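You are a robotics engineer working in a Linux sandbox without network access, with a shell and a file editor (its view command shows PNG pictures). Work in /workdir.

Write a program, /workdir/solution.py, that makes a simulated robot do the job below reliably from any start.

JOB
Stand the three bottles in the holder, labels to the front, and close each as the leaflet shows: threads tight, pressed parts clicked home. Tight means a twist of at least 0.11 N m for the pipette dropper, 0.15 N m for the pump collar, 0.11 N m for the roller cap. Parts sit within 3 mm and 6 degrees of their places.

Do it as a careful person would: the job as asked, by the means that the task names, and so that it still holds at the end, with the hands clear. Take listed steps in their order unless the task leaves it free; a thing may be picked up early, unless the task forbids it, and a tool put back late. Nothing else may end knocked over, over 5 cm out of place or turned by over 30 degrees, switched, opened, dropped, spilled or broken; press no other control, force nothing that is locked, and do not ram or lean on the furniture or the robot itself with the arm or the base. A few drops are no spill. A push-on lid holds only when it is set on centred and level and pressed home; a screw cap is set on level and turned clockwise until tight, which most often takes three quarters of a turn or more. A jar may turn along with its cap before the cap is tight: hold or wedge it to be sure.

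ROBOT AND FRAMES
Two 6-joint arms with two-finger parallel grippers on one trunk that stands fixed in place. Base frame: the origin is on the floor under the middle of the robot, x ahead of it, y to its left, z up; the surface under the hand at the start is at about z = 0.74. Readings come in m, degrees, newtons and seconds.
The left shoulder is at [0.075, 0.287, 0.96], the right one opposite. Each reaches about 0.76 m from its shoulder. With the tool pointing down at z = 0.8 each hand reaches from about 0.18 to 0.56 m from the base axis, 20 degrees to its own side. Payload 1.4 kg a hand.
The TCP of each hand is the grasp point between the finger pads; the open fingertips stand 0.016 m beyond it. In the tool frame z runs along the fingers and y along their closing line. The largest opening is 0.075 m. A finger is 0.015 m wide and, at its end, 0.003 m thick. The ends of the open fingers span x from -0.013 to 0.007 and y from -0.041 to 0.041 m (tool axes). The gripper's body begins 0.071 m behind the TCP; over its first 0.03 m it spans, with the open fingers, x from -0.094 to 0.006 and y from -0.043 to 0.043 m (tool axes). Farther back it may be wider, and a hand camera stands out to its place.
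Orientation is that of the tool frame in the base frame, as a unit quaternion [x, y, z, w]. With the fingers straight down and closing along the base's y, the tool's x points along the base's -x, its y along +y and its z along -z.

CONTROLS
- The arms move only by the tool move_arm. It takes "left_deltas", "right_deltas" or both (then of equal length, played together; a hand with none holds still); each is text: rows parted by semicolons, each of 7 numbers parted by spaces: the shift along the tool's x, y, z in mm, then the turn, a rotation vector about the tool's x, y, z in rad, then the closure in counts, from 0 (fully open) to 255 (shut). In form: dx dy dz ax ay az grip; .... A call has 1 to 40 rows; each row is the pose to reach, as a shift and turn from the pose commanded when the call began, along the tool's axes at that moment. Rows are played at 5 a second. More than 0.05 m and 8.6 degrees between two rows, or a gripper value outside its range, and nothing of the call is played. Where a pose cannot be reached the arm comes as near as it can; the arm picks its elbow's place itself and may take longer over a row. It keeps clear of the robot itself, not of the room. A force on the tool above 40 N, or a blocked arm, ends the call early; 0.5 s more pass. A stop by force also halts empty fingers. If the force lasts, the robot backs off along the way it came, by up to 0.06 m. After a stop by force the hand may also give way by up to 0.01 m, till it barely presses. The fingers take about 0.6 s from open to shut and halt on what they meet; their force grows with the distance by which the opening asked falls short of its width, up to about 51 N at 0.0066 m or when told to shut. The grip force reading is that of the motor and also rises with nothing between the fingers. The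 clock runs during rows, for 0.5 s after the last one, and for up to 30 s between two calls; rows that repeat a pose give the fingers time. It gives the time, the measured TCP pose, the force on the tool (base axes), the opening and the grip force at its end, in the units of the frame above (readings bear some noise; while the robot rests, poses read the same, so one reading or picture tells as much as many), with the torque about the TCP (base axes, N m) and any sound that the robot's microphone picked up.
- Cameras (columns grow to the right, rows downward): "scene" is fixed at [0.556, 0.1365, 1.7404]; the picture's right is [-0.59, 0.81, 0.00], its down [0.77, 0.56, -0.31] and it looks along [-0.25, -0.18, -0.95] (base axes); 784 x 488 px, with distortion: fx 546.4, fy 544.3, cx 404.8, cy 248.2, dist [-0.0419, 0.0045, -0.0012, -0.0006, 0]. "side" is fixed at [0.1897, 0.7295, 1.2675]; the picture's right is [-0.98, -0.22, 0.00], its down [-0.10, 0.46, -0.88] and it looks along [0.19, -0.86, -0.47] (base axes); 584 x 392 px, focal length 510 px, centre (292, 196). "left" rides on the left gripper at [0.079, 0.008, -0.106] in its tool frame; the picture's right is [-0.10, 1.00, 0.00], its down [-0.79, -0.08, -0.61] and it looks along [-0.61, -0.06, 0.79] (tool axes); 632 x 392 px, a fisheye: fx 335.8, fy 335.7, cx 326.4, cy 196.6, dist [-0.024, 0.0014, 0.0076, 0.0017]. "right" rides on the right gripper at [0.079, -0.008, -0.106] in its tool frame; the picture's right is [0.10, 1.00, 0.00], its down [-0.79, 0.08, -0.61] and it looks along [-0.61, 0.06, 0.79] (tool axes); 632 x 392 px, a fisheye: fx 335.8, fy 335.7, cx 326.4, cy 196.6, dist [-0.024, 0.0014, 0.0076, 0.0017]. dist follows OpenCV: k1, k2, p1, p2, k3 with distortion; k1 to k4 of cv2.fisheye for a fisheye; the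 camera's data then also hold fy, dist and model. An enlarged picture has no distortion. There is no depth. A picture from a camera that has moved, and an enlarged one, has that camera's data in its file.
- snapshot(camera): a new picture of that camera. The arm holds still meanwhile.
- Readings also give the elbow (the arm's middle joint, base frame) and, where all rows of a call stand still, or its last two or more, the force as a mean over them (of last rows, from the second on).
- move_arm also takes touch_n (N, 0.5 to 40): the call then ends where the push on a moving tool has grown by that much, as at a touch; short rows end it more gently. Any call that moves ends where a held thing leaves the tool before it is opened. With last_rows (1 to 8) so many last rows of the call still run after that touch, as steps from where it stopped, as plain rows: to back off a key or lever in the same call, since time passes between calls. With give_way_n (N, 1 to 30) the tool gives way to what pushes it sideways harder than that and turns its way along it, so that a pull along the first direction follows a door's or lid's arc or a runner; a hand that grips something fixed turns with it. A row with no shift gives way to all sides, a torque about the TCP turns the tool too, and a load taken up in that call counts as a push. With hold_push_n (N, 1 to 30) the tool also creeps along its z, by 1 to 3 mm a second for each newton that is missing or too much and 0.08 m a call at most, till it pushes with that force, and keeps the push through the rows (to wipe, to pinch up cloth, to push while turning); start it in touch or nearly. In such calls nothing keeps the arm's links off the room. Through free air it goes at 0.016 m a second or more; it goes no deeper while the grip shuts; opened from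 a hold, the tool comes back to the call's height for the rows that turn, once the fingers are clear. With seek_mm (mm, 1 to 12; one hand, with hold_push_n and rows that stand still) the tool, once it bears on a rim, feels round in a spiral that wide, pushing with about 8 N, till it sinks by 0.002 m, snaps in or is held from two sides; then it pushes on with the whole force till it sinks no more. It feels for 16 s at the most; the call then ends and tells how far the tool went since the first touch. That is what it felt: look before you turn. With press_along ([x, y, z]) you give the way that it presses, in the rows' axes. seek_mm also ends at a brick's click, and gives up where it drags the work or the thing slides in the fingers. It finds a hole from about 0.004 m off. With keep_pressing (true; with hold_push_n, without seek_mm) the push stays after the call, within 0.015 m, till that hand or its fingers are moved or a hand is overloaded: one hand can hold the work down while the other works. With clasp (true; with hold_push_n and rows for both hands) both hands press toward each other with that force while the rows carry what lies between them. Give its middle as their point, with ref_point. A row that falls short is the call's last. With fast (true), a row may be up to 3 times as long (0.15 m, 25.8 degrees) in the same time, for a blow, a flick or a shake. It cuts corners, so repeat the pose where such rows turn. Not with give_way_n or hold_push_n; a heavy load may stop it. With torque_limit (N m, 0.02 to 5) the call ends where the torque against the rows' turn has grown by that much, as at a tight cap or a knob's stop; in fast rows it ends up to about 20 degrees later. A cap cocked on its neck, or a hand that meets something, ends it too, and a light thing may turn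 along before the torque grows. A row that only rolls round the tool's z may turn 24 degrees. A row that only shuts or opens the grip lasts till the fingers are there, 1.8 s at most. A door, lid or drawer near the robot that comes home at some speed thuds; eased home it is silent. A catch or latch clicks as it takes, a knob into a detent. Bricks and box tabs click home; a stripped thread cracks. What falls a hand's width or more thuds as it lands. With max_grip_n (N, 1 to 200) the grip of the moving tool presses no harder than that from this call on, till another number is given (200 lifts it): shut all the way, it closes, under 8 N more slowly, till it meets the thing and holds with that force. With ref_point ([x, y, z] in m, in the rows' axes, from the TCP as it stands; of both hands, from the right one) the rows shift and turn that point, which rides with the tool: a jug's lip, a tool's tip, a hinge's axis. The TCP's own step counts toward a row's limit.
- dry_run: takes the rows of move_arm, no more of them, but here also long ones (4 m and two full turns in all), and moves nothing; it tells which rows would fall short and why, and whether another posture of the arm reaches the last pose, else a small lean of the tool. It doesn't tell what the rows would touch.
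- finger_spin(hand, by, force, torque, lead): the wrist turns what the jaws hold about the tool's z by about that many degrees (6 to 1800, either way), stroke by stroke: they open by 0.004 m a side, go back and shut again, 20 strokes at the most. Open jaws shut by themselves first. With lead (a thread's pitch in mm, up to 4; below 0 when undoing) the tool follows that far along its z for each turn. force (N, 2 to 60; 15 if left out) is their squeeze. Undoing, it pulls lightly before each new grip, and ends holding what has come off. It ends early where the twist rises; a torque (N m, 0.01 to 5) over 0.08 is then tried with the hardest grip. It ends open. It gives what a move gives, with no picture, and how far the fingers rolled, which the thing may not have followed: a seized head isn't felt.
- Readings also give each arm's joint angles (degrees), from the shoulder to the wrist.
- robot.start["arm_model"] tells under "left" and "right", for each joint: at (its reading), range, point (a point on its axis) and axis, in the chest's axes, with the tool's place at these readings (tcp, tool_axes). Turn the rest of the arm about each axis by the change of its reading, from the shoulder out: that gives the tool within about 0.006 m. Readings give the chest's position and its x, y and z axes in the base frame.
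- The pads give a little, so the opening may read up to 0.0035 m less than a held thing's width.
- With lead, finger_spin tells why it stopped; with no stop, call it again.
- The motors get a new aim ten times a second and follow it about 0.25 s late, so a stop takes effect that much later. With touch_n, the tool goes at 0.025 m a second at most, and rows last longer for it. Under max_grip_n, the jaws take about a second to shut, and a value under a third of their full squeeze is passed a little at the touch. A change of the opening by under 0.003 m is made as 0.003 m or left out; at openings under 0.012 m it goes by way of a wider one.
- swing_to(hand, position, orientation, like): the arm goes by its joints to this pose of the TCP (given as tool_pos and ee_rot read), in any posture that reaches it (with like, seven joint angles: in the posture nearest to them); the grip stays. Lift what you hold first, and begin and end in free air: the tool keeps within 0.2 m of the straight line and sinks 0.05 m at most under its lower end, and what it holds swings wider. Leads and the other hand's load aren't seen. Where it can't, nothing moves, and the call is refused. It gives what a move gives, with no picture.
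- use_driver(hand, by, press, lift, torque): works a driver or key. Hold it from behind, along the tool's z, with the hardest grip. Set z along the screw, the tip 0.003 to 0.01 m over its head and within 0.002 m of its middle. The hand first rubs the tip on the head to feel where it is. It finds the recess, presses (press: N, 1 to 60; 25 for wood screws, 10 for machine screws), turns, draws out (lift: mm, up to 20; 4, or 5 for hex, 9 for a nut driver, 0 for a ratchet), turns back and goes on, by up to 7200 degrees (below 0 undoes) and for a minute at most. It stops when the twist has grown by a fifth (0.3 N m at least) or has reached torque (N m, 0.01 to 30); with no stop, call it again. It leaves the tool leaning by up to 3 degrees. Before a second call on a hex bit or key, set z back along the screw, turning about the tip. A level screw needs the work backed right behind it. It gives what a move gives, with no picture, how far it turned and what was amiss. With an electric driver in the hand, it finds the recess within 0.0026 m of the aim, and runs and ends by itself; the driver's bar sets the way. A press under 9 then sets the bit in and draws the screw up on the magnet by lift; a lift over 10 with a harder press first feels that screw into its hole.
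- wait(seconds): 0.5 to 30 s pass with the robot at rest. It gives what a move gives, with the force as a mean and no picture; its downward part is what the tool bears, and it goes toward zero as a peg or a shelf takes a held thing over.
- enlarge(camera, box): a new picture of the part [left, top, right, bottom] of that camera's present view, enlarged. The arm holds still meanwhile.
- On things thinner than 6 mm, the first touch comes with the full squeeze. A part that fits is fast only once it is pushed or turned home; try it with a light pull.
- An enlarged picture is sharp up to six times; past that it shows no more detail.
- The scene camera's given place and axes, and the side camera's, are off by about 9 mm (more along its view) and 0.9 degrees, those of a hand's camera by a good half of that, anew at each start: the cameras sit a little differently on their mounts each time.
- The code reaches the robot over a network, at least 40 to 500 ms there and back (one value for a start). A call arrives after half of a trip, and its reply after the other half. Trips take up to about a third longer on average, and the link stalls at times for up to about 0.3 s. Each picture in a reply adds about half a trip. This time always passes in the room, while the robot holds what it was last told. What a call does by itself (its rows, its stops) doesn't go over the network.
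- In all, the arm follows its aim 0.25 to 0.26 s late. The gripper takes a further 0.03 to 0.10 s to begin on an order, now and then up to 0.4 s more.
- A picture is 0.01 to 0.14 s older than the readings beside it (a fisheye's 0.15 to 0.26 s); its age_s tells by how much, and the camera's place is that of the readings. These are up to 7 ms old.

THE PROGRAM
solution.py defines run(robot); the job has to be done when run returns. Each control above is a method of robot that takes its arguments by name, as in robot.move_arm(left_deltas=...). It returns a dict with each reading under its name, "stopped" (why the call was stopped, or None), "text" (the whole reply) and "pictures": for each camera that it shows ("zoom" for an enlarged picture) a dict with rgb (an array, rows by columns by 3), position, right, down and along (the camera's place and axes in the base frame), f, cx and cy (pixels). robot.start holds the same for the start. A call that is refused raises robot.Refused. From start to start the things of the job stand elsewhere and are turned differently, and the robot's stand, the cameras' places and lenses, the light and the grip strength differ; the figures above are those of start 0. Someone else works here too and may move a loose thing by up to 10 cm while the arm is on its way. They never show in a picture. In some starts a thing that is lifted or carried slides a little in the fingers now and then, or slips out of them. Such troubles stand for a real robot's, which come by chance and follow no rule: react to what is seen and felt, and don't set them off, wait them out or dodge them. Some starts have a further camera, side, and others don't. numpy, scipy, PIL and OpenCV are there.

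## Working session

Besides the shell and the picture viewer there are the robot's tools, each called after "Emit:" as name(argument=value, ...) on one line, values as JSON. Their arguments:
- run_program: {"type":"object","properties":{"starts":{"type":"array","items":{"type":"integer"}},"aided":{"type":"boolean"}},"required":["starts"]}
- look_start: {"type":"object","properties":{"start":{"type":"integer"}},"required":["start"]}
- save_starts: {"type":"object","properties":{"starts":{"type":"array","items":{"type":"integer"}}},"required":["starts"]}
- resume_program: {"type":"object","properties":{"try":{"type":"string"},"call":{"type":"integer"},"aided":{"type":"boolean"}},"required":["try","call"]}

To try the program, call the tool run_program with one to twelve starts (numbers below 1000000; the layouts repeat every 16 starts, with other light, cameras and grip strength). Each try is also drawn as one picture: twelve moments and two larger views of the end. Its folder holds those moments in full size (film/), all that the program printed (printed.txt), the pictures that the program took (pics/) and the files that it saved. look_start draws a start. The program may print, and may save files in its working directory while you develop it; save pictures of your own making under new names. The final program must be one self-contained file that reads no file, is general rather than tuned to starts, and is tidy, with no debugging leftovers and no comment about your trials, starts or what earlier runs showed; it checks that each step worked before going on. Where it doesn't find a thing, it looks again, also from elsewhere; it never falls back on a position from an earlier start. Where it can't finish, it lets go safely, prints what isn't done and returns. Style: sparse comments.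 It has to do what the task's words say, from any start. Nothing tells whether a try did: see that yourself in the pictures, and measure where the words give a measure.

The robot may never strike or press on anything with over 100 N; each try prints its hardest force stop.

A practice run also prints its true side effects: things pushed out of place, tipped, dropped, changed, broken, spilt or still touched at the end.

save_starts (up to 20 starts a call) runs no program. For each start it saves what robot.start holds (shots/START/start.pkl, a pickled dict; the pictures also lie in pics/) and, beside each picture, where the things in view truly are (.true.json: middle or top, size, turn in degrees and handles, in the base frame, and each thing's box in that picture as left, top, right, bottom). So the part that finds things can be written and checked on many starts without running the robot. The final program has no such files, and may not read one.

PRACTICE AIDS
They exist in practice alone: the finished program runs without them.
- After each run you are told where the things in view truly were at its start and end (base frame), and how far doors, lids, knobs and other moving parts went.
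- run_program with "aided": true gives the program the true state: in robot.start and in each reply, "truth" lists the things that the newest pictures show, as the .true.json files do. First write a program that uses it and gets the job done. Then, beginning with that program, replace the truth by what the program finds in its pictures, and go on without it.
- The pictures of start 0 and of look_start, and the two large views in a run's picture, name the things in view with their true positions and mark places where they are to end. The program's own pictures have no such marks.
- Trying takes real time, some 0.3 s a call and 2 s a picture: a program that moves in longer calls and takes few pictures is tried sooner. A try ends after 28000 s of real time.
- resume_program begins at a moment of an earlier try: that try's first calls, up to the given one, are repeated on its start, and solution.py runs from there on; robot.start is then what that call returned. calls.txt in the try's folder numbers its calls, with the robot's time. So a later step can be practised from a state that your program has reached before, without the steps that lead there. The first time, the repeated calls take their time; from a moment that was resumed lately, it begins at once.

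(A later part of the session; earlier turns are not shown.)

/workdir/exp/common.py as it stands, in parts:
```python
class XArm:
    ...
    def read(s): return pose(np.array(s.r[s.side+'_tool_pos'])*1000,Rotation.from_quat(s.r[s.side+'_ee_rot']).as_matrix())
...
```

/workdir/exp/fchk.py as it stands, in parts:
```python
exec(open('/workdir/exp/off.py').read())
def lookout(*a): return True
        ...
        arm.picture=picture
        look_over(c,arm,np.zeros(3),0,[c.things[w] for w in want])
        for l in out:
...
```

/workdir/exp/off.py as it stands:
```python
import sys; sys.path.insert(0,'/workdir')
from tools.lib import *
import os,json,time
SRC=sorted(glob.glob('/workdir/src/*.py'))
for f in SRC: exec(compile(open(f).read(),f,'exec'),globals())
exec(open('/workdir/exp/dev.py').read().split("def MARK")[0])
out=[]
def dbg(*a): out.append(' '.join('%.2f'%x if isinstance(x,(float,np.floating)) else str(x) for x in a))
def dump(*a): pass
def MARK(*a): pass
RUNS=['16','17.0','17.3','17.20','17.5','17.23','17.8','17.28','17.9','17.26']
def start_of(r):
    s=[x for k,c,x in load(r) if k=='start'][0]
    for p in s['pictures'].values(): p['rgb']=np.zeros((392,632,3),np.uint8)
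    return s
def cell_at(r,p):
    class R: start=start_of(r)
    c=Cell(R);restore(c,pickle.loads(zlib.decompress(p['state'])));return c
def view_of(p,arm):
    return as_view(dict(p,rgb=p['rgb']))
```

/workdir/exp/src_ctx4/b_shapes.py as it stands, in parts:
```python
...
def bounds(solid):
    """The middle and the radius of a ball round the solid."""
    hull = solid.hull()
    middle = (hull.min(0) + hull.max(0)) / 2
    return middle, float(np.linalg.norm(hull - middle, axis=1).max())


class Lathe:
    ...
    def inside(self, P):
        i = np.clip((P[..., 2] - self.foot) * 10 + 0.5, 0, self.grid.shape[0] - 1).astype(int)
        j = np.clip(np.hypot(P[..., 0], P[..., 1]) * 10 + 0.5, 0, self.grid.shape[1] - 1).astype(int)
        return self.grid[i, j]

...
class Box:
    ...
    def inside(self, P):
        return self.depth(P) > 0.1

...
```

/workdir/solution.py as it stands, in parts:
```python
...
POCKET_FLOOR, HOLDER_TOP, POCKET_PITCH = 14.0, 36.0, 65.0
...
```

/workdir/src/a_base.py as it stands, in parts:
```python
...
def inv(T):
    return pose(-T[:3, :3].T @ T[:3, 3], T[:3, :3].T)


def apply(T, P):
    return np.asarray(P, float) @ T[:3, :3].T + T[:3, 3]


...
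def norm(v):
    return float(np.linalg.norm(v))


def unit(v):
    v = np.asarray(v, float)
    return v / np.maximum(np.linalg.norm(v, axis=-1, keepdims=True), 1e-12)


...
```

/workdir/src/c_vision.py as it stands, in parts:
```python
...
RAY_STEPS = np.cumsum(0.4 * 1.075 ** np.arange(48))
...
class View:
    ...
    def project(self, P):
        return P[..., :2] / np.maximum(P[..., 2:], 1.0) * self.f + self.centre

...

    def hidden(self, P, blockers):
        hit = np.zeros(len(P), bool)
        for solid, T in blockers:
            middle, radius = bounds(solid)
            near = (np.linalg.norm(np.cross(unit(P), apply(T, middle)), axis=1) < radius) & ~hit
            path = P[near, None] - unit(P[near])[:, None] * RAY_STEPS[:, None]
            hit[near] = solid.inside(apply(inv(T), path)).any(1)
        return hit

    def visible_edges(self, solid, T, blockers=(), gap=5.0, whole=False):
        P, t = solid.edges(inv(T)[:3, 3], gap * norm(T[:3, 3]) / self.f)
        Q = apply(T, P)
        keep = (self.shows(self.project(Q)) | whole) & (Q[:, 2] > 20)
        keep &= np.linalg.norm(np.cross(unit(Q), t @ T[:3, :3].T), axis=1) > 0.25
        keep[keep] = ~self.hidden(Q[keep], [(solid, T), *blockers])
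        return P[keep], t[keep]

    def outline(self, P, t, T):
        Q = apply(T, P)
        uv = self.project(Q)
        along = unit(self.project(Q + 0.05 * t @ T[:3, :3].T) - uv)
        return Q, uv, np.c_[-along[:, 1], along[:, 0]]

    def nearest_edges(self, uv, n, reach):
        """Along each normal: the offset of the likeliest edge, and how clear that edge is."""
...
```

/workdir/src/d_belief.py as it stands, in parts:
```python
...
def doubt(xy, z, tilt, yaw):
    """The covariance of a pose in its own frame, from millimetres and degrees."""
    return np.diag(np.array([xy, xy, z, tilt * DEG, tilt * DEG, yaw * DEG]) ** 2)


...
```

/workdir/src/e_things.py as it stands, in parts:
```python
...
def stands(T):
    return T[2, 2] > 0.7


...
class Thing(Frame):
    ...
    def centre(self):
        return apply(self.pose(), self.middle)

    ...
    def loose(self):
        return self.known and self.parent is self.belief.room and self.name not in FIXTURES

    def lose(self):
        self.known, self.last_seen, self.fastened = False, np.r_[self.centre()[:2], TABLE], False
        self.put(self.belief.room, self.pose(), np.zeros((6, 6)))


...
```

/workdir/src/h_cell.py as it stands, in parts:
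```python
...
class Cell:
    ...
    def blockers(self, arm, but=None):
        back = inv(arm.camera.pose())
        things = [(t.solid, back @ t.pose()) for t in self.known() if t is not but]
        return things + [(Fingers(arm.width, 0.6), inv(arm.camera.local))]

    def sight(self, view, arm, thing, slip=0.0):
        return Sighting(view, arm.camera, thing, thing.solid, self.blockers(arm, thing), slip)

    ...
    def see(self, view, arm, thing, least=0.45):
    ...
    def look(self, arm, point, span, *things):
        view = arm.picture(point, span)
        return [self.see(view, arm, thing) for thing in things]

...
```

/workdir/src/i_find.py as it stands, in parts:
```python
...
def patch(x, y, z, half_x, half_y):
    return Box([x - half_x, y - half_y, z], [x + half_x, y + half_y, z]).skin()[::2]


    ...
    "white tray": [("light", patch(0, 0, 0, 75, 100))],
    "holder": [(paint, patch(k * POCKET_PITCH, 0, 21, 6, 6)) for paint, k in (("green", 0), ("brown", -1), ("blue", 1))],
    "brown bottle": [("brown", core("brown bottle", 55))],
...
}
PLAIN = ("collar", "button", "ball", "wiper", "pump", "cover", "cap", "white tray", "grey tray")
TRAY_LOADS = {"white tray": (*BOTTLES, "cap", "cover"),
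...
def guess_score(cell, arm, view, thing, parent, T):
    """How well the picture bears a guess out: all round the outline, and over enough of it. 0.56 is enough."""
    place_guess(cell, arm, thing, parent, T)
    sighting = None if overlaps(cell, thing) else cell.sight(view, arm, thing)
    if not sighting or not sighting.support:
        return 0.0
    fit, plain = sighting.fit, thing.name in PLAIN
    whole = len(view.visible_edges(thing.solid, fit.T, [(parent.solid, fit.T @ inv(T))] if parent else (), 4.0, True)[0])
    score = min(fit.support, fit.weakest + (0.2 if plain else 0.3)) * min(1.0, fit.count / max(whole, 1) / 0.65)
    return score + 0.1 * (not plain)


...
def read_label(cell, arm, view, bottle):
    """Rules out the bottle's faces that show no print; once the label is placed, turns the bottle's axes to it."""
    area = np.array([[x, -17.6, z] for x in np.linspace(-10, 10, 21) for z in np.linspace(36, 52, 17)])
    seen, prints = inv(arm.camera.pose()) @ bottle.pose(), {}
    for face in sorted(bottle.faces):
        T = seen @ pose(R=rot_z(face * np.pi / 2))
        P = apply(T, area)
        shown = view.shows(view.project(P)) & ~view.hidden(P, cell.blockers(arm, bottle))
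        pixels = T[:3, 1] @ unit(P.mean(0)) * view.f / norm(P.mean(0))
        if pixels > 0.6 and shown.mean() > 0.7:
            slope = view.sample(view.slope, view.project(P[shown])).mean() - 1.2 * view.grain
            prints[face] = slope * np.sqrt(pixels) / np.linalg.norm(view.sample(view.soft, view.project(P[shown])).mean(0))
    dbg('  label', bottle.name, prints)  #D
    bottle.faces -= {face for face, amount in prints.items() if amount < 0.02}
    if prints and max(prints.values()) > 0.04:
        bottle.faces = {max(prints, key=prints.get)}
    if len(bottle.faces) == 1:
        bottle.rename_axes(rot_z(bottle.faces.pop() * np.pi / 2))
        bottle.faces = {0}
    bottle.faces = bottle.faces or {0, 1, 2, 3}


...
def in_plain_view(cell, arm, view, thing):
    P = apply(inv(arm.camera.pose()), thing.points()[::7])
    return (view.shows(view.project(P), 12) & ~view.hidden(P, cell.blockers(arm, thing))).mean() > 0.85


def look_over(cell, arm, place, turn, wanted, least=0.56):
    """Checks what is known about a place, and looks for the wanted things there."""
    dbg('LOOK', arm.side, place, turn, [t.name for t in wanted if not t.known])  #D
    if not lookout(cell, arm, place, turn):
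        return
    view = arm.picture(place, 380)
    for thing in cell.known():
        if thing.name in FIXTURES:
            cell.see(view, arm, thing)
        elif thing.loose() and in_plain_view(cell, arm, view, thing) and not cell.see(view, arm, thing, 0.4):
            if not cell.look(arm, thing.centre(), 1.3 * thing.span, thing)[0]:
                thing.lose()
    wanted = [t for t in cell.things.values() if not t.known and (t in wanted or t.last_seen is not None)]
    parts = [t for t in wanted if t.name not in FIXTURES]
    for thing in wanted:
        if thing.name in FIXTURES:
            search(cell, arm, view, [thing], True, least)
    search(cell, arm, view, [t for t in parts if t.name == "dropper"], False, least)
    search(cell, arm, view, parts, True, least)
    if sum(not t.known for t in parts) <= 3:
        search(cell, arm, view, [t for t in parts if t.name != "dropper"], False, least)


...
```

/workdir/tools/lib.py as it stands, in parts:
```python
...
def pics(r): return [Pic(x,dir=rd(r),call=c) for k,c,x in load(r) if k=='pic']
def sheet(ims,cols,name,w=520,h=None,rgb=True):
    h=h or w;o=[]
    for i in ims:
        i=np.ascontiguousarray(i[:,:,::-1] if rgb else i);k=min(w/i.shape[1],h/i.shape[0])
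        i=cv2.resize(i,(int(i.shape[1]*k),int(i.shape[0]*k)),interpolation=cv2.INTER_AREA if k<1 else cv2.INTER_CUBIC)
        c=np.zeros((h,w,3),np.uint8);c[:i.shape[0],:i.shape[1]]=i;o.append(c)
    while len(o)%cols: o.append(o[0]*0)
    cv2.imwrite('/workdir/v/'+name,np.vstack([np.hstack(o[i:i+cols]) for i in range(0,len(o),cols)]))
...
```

```bash
cd /workdir && python3 - <<'E'
import sys; sys.path.insert(0,'/workdir')
from tools.ed import *
sub('src/i_find.py','amount < 0.02}','amount < 0.007}')
sub('src/i_find.py','max(prints.values()) > 0.04','max(prints.values()) > 0.022')
sub('src/i_find.py',"bottle.name, prints)  #D","bottle.name, {k: round(float(v), 3) for k, v in prints.items()})  #D")
E
export OMP_NUM_THREADS=1; (python3 exp/fchk.py v 16 17.0 | grep -v '^[348] ' | cut -c1-260) > /tmp/o1 & python3 exp/fchk.py l 17.3 17.20 17.5 17.23 17.8 17.28 17.9 17.26 > /tmp/o2; wait; cat /tmp/o1 /tmp/o2
```

```text
===== 16
9 LOOK right [0. 0. 0.] 0 ['grey tray', 'rack', 'dropper', 'pump', 'collar', 'button', 'ball', 'wiper']
9   NOT SEEN holder
9   NOT SEEN white tray
9  guesses True [('rack', 1.02, [536.0, -237.0]), ('rack', 0.43, [534.0, -261.0]), ('rack', 0.43, [490.0, -291.0]), ('rack', 0.42, [496.0, -265.0])]
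9  rivals [('rack', 1.02)]
9  FOUND rack [ 529.9  -239.52  776.  ] [-0.  0.  1.] <rack [ 466 -221  740  808] y-90 t0>
9  guesses True [('grey tray', 0.74, [458.0, -237.0])]
9  rivals [('grey tray', 0.74)]
9  FOUND grey tray [ 453.42 -237.54  749.85] [-0. -0.  1.] 
9  guesses True [('collar', 0.7, [463.0, -287.0]), ('button', 0.69, [390.0, -235.0]), ('ball', 0.63, [464.0, -237.0]), ('button', 0.56, [463.0, -287.0]), ('pump', 0.46, [528.0, -277.0])]
9  rivals [('collar', 0.64), ('button', 0.42)]
9  FOUND collar [ 461.15 -291.08  751.19] [0.01 0.01 1.  ] <collar [ 471 -271  744  758] y-90 t0>
9  rivals [('button', 0.73)]
9  FOUND button [ 389.83 -238.8   751.  ] [-0.01  0.01  1.  ] <button [ 398 -220  744  758] y-90 t0>
9  rivals [('ball', 0.7)]
9  FOUND ball [ 462.04 -240.99  755.07] [-0.01  0.01  1.  ] <ball [ 471 -221  744  766] y-90 t0>
9  rivals [('pump', 0.25)]
missing ['wiper', 'dropper', 'pump'] 39s 9 zooms; err hold 11 rack 22 brow 12 gree 10 blue 15 coll 23 butt 20 cove 11 ball 22 cap 7 yaw [(-1, 1), (-1, 1), (-2, 1)]
===== 17.0
9 LOOK right [0. 0. 0.] 0 ['grey tray', 'rack', 'dropper', 'pump', 'collar', 'button', 'ball', 'wiper']
9   NOT SEEN holder
9   NOT SEEN white tray
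9  guesses True [('rack', 1.05, [452.0, -321.0]), ('rack', 1.05, [463.0, -318.0]), ('rack', 0.46, [452.0, -364.0]), ('rack', 0.41, [416.0, -324.0])]
9  rivals [('rack', 1.05), ('rack', 1.05)]
9  FOUND rack [ 453.51 -313.82  776.01] [0. 0. 1.] <rack [ 370 -320  740  808] y-90 t0>
9  guesses True [('grey tray', 0.85, [382.0, -312.0])]
9  rivals [('grey tray', 0.85)]
9  FOUND grey tray [ 380.98 -311.22  749.97] [-0.  0.  1.] 
9  guesses False [('dropper', 0.89, [373.0, -254.0]), ('dropper', 0.49, [391.0, -234.0])]
9   (no zoom)
9  rivals [('dropper', 0.89)]
9  FOUND dropper [ 372.93 -254.56  757.87] [0.07 0.99 0.09] <droppe [ 362 -264  736  775] y-162 t85>
9  guesses True [('collar', 0.83, [382.0, -362.0]), ('wiper', 0.64, [387.0, -261.0]), ('ball', 0.61, [385.0, -310.0]), ('pump', 0.59, [451.0, -350.0]), ('ball', 0.5, [684.0, -174.0]), ('wiper', 0.48, [6
9  rivals [('collar', 0.75), ('button', 0.41)]
9  FOUND collar [ 385.72 -364.67  751.22] [-0.    0.01  1.  ] <collar [ 375 -370  744  758] y-90 t0>
9  rivals [('wiper', 0.84)]
9  FOUND wiper [ 389.05 -265.19  750.68] [-0.01  0.    1.  ] <wiper [ 375 -271  744  757] y-91 t0>
9  rivals [('ball', 0.85)]
9  FOUND ball [ 387.11 -314.03  755.08] [-0.01  0.01  1.  ] <ball [ 375 -320  744  766] y-90 t0>
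9  rivals [('pump', 0.66)]
9  FOUND pump [ 453.68 -352.82  789.67] [-0.    0.01  1.  ] <pump [ 442 -356  750  829] y-90 t0>
9  guesses False [('button', 0.45, [620.0, -327.0])]
9   (no zoom)
9  rivals [('button', 0.45)]
missing ['button', 'cover'] 43s 11 zooms; err hold 11 rack 12 brow 14 gree 20 blue 21 wipe 15 drop 14 pump 12 coll 12 ball 13 cap 16 yaw [(-2, 1), (88, 4), (-3, 1)]
===== 17.3
4   label brown bottle {1: 0.011, 2: 0.09}
4   label green bottle {3: 0.039}
4   label blue bottle {2: 0.051}
missing ['grey tray', 'blue bottle', 'pump', 'cover'] 46s 18 zooms; err hold 13 rack 16 brow 15 gree 15 wipe 13 drop 15 coll 14 butt 12 ball 13 cap 13 yaw [(-3, 1), (-2, 1), (-43, 1)]
===== 17.20
4   label green bottle {2: 0.038}
4   label blue bottle {2: 0.049}
8   label blue bottle {}
missing ['holder', 'grey tray', 'brown bottle', 'cover', 'cap'] 53s 19 zooms; err rack 22 gree 6 blue 84 wipe 19 drop 10 pump 19 coll 13 butt 13 ball 15 yaw [(-9, 1), (-4, 1), (-25, 4)]
===== 17.5
4   label brown bottle {2: -0.001, 3: 0.062}
4   label blue bottle {}
4   label green bottle {}
missing ['dropper', 'cover'] 33s 9 zooms; err hold 11 rack 6 brow 9 gree 8 blue 9 wipe 6 pump 5 coll 7 butt 7 ball 6 cap 9 yaw [(0, 1), (90, 4), (88, 4)]
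===== 17.23
4   label brown bottle {2: 0.002, 3: 0.074}
4   label green bottle {2: 0.026}
4   label blue bottle {2: 0.041}
missing ['blue bottle', 'button'] 35s 12 zooms; err hold 3 rack 5 brow 5 gree 6 wipe 3 drop 3 pump 5 coll 4 cove 3 ball 3 cap 4 yaw [(-1, 1), (0, 1), (57, 1)]
===== 17.8
4   label brown bottle {2: 0.076}
4   label blue bottle {2: 0.043}
4   label green bottle {}
missing ['pump', 'cover'] 72s 11 zooms; err hold 2 rack 7 brow 5 gree 2 blue 1 wipe 6 drop 4 coll 6 butt 7 ball 6 cap 2 yaw [(0, 1), (-180, 4), (1, 1)]
===== 17.28
4   label brown bottle {3: 0.102}
4   label green bottle {2: 0.041}
4   label blue bottle {2: 0.053}
missing ['brown bottle', 'pump', 'cover'] 51s 12 zooms; err hold 9 rack 9 gree 14 blue 15 wipe 8 drop 6 coll 7 butt 6 ball 7 cap 7 yaw [(135, 1), (0, 1), (-2, 1)]
===== 17.9
4   label brown bottle {1: 0.001, 2: 0.077}
4   label green bottle {}
4   label blue bottle {3: 0.041}
missing [] 46s 11 zooms; err hold 7 rack 4 brow 7 gree 8 blue 9 wipe 6 drop 5 pump 6 coll 6 butt 6 cove 9 ball 6 cap 7 yaw [(1, 1), (90, 4), (0, 1)]
===== 17.26
4   label green bottle {3: 0.037}
4   label brown bottle {2: 0.01, 3: 0.091}
4   label blue bottle {3: 0.057}
missing ['blue bottle', 'cover'] 40s 16 zooms; err hold 18 rack 6 brow 9 gree 6 wipe 6 drop 15 pump 9 coll 10 butt 10 ball 8 cap 6 yaw [(3, 1), (3, 1), (-144, 1)]
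```

```bash
cd /workdir && python3 - <<'E'
import sys; sys.path.insert(0,'/workdir')
from tools.ed import *
sub('src/i_find.py','''        elif thing.loose() and in_plain_view(cell, arm, view, thing) and not cell.see(view, arm, thing, 0.4):
            if not cell.look(arm, thing.centre(), 1.3 * thing.span, thing)[0]:
                thing.lose()''','''        elif thing.loose() and norm(thing.centre() - place) < 140 and in_plain_view(cell, arm, view, thing):
            if not (cell.see(view, arm, thing, 0.4) or cell.look(arm, thing.centre(), 1.3 * thing.span, thing)[0]):
                thing.lose()''')
sub('exp/fchk.py',"look_over(c,arm,np.zeros(3),0","look_over(c,arm,np.array({3:(480,-40,740),4:(500,180,740),8:(480,-90,740),9:(450,-360,740)}[n]),0")
E
cat > exp/zchk.py <<'E'
# zoom scores of the true thing, with overlays
exec(open('/workdir/exp/off.py').read())
name=sys.argv[1];ims=[]
for r in RUNS:
    P={p['n']:p for p in pics(r)};txt=open(rd(r)+'/log.txt').read().split('\n')
    n=[int(txt[i+1].split()[2]) for i,l in enumerate(txt) if l.endswith('zoom '+name)]
    if not n: continue
    p=P[n[0]];c=cell_at(r,p);arm=c.arms[n[0]>8];v=view_of(p,arm);t=c.things[name]
    s=c.sight(v,arm,t,doubt(2,0,0,0));f=s.fit;bl=c.blockers(arm,t)
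    whole=len(v.visible_edges(t.solid,f.T,(),4.0,True)[0])
    print(r,'sup %.2f weak %.2f n %d/%d grain %.2f'%(f.support,f.weakest,f.count,whole,v.grain))
    im=np.clip(v.rgb,0,255).astype(np.uint8)
    Q,tt=v.visible_edges(t.solid,f.T,bl,7);_,uv,nn=v.outline(Q,tt,f.T);off,cl=v.nearest_edges(uv,nn,2.0)
    for u,o,k in zip(uv,off,cl): cv2.circle(im,(int(round(u[0])),int(round(u[1]))),1,(0,255,0) if k>.5 and abs(o)<.8 else (255,0,0),-1)
    m=v.project(apply(f.T,t.middle)).astype(int);h=int(1.15*t.radius*v.f/norm(f.T[:3,3]))
    ims.append(im[max(m[1]-h,0):m[1]+h,max(m[0]-h,0):m[0]+h][::-1,::-1])
sheet(ims,5,'a.jpg',380)
E
OMP_NUM_THREADS=1 python3 exp/zchk.py cover
```

```text
16 sup 0.65 weak 0.38 n 150/225 grain 1.12Traceback (most recent call last):
  File "/workdir/exp/zchk.py", line 9, in <module>
    s=c.sight(v,arm,t,doubt(2,0,0,0));f=s.fit;bl=c.blockers(arm,t)
                                        ^^^^^
AttributeError: 'Sighting' object has no attribute 'fit'
```

View /workdir/v/a.jpg

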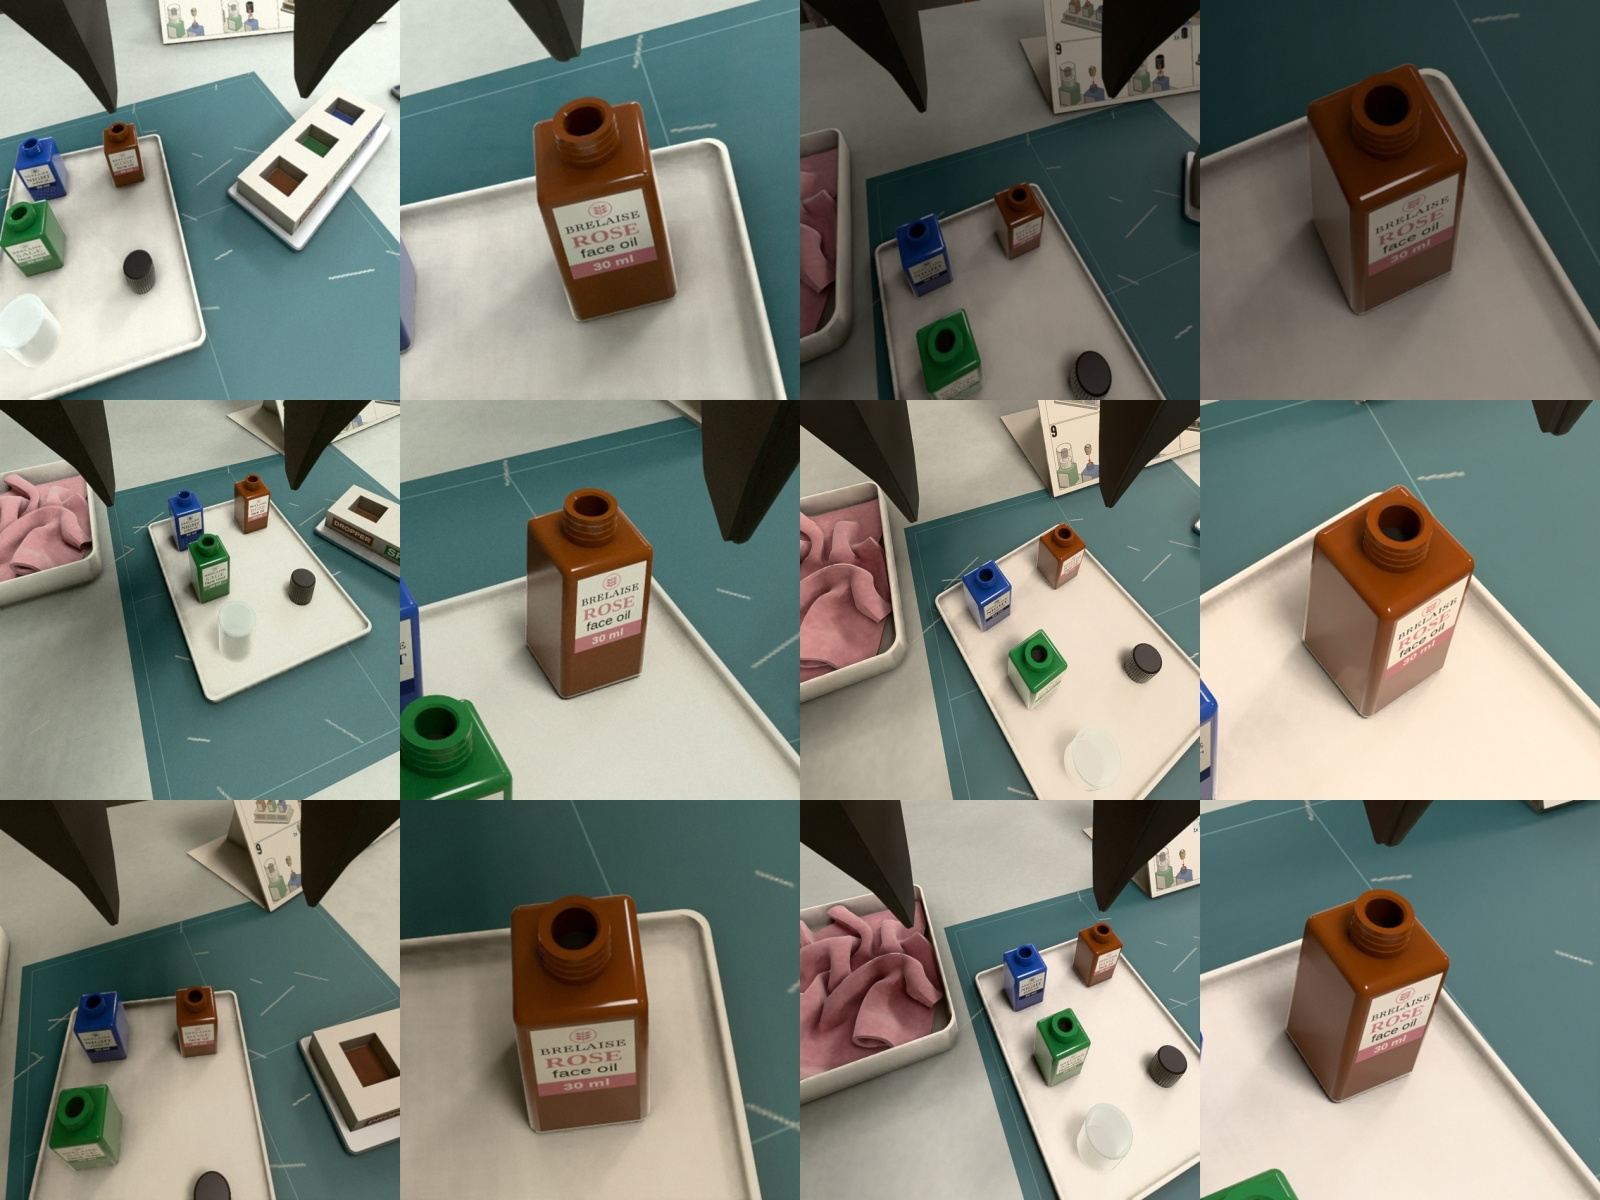

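```bash
cd /workdir && sed -i 's/    s=c.sight(v,arm,t,doubt(2,0,0,0));f=s.fit;bl=c.blockers(arm,t)/    s=c.sight(v,arm,t,doubt(2,0,0,0));bl=c.blockers(arm,t)\n    if not hasattr(s,"fit"): continue\n    f=s.fit/; s/^name=sys.argv\[1\];ims=\[\]/ims=[]/; s/^for r in RUNS:/for name,r in [(n,r) for n in sys.argv[1:] for r in RUNS]:/; s/sheet(ims,5,.a.jpg.,380)/sheet(ims,6,"a.jpg",300)/' exp/zchk.py && OMP_NUM_THREADS=1 python3 exp/zchk.py cover pump
```

```text
16 sup 0.65 weak 0.38 n 150/225 grain 1.12
17.3 sup 0.61 weak 0.30 n 295/295 grain 1.14
17.20 sup 0.57 weak 0.44 n 290/290 grain 0.72
17.23 sup 0.79 weak 0.48 n 234/264 grain 0.78
17.28 sup 0.64 weak 0.44 n 243/243 grain 0.79
17.9 sup 0.83 weak 0.73 n 88/260 grain 0.63
17.26 sup 0.62 weak 0.38 n 287/287 grain 1.00
16 sup 0.59 weak 0.26 n 294/426 grain 0.85
17.0 sup 0.66 weak 0.53 n 302/472 grain 1.02
17.3 sup 0.62 weak 0.50 n 246/418 grain 0.77
17.20 sup 0.77 weak 0.67 n 248/426 grain 0.64
17.5 sup 0.67 weak 0.43 n 283/467 grain 0.62
17.23 sup 0.66 weak 0.53 n 292/474 grain 1.13
17.8 sup 0.62 weak 0.52 n 272/448 grain 1.17
17.28 sup 0.30 weak 0.03 n 235/401 grain 1.01
17.9 sup 0.72 weak 0.61 n 250/420 grain 1.19
17.26 sup 0.75 weak 0.61 n 293/446 grain 0.86
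```

View /workdir/v/a.jpg

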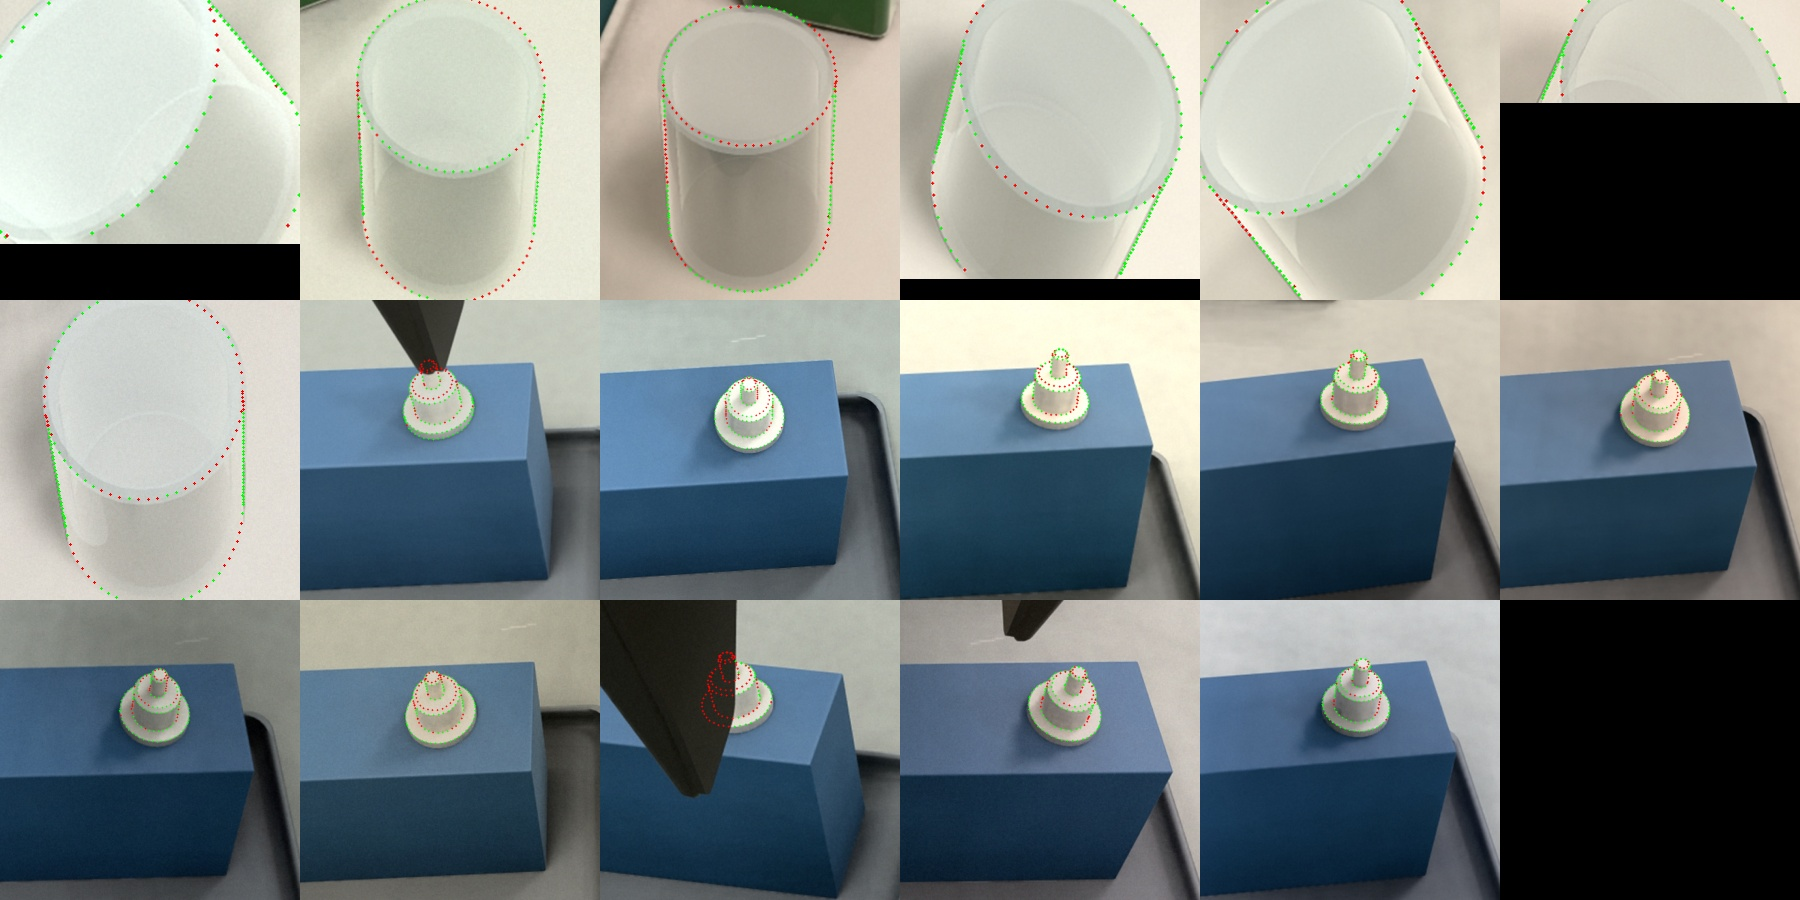

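```bash
cd /workdir && python3 - <<'E'
import sys; sys.path.insert(0,'/workdir')
from tools.ed import *
cut('src/c_vision.py','    def hidden(self','    def visible_edges','''    def hidden(self, P, blockers):
        hit, rays = np.zeros(len(P), bool), unit(P)
        for solid, T in blockers:
            middle, radius = bounds(solid)
            ahead = ((P - apply(T, middle)) * rays).sum(1)
            near = (np.linalg.norm(np.cross(rays, apply(T, middle)), axis=1) < radius) & (ahead > -radius) & ~hit
            if near.any():
                ahead = ahead[near, None]
                steps = np.where(ahead > radius, ahead + np.linspace(-radius, radius, len(RAY_STEPS)), RAY_STEPS)
                hit[near] = solid.inside(apply(inv(T), P[near, None] - rays[near, None] * steps[..., None])).any(1)
        return hit

''')
sub('src/b_shapes.py','''    hull = solid.hull()
    middle = (hull.min(0) + hull.max(0)) / 2
    return middle, float(np.linalg.norm(hull - middle, axis=1).max())''','''    if not hasattr(solid, "ball"):
        hull = solid.hull()
        middle = (hull.min(0) + hull.max(0)) / 2
        solid.ball = middle, float(np.linalg.norm(hull - middle, axis=1).max())
    return solid.ball''')
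sub('src/i_find.py','''PLAIN = ("collar", "button", "ball", "wiper", "pump", "cover", "cap", "white tray", "grey tray")''','''# Things that neither colour nor size tells from other things; they need a closer fit.
PLAIN = ("collar", "button", "ball", "wiper", "pump", "cap", "white tray", "grey tray")''')
sub('src/i_find.py','''fit, plain = sighting.fit, thing.name in PLAIN''','''fit, plain = sighting.fit, thing.name in PLAIN and parent is not cell.things["rack"]''')
E
export OMP_NUM_THREADS=1; python3 exp/fchk.py v 17.20 | grep -v 'fit\|NOT SEEN' | cut -c1-230 | head -30; python3 tools/show.py 17.20 3 4 8 9 plain
```

```text
===== 17.20
3 LOOK left [480 -40 740] 0 ['holder']
4 LOOK left [500 180 740] 0 ['white tray', 'brown bottle', 'green bottle', 'blue bottle', 'cap', 'cover']
4  guesses True [('white tray', 0.59, [540.0, 102.0])]
4  rivals [('white tray', 0.58)]
4  FOUND white tray [534.01  86.29 749.99] [-0. -0.  1.] 
4  guesses True [('cap', 0.77, [476.0, 77.0]), ('green bottle', 0.75, [558.0, 129.0]), ('cover', 0.64, [502.0, 163.0]), ('cover', 0.64, [562.0, 20.0]), ('green bottle', 0.58, [559.0, 130.0]), ('blue bot
4  rivals [('cap', 0.52)]
4   (no zoom)
4  rivals [('green bottle', 0.74), ('green bottle', 0.6)]
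4   label green bottle {2: 0.038}
4  FOUND green bottle [557.36 128.55 780.95] [0.08 0.02 1.  ] <green  [579 130 744 818] y-126 t0>
4  rivals [('cover', 0.6)]
4  FOUND cover [500.59 166.38 767.36] [-0.    0.03  1.  ] <cover [525 169 744 791] y-126 t0>
4   (no zoom)
4  rivals [('blue bottle', 0.69), ('blue bottle', 0.61), ('blue bottle', 0.55), ('blue bottle', 0.55)]
4   label blue bottle {2: 0.049}
4  FOUND blue bottle [619.59  87.82 780.9 ] [0.1  0.01 1.  ] <blue b [640  86 744 818] y-126 t0>
4  guesses False [('cap', 0.62, [479.0, 75.0]), ('brown bottle', 0.62, [578.0, 8.0]), ('brown bottle', 0.46, [581.0, 31.0]), ('brown bottle', 0.44, [549.0, 4.0]), ('cap', 0.44, [478.0, 75.0])]
4  rivals [('cap', 0.41), ('cap', 0.45)]
4  rivals [('brown bottle', 0.54)]
4  rivals [('brown bottle', 0.41)]
4  rivals [('brown bottle', 0.37)]
8 LOOK right [480 -90 740] 0 ['holder']
8  guesses True [('holder', 0.95, [534.0, -161.0])]
8  rivals [('holder', 0.95)]
8  FOUND holder [ 542.33 -176.19  762.97] [-0. -0.  1.] <holder [ 544 -163  740  776] y-22 t0>
9 LOOK right [ 450 -360  740] 0 ['grey tray', 'rack', 'dropper', 'pump', 'collar', 'button', 'ball', 'wiper']
9  guesses True [('rack', 1.02, [605.0, -378.0]), ('rack', 0.48, [564.0, -362.0]), ('rack', 0.43, [568.0, -384.0]), ('rack', 0.42, [600.0, -356.0])]
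9  rivals [('rack', 1.02)]
```

View /workdir/v/a.jpg

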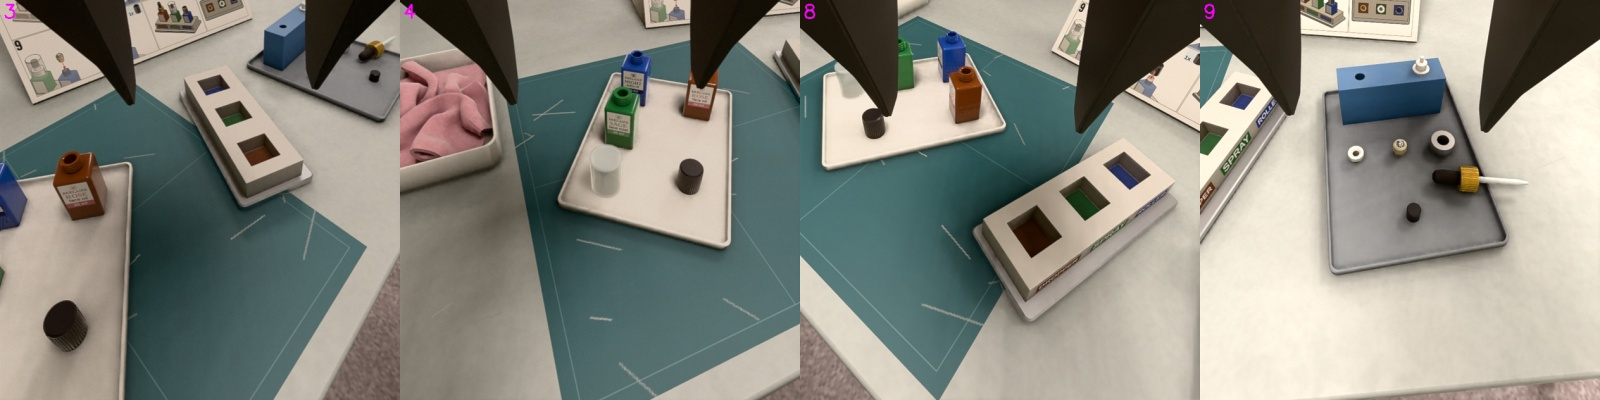

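```bash
cd /workdir && python3 - <<'E'
import sys; sys.path.insert(0,'/workdir')
from tools.ed import *
sub('src/i_find.py','patch(k * POCKET_PITCH, 0, 21, 6, 6)','patch(k * POCKET_PITCH, 0, 24.5, 4, 4)')
sub('src/i_find.py','''    fit, plain = sighting.fit, thing.name in PLAIN and parent is not cell.things["rack"]
''','''    fit, plain = sighting.fit, thing.name in PLAIN and parent is not cell.things["rack"]
    plain |= thing.name != "dropper" and not stands(T)
''')
E
OMP_NUM_THREADS=1 python3 exp/zchk.py cap ball button
```

```text
16 sup 0.58 weak 0.44 n 281/281 grain 1.04
17.3 sup 0.73 weak 0.57 n 246/246 grain 1.13
17.20 sup 0.63 weak 0.35 n 262/262 grain 0.67
17.5 sup 0.78 weak 0.52 n 227/227 grain 0.49
17.23 sup 0.62 weak 0.33 n 208/208 grain 0.70
17.28 sup 0.63 weak 0.46 n 281/281 grain 0.70
17.9 sup 0.72 weak 0.49 n 204/204 grain 0.59
17.26 sup 0.68 weak 0.54 n 275/275 grain 0.90
16 sup 0.71 weak 0.62 n 190/190 grain 0.88
17.0 sup 0.85 weak 0.74 n 178/177 grain 1.02
17.3 sup 0.75 weak 0.66 n 219/219 grain 0.89
17.20 sup 0.79 weak 0.65 n 221/221 grain 0.75
17.5 sup 0.84 weak 0.76 n 205/205 grain 0.63
17.23 sup 0.81 weak 0.69 n 208/208 grain 1.10
17.8 sup 0.75 weak 0.66 n 183/183 grain 1.16
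17.28 sup 0.73 weak 0.65 n 179/183 grain 1.02
17.9 sup 0.75 weak 0.66 n 199/199 grain 1.20
17.26 sup 0.75 weak 0.65 n 217/217 grain 0.83
16 sup 0.78 weak 0.53 n 130/130 grain 0.85
17.3 sup 0.72 weak 0.58 n 161/161 grain 0.88
17.20 sup 0.78 weak 0.70 n 157/157 grain 0.72
17.28 sup 0.70 weak 0.53 n 116/116 grain 1.00
17.26 sup 0.82 weak 0.67 n 162/162 grain 0.76
```

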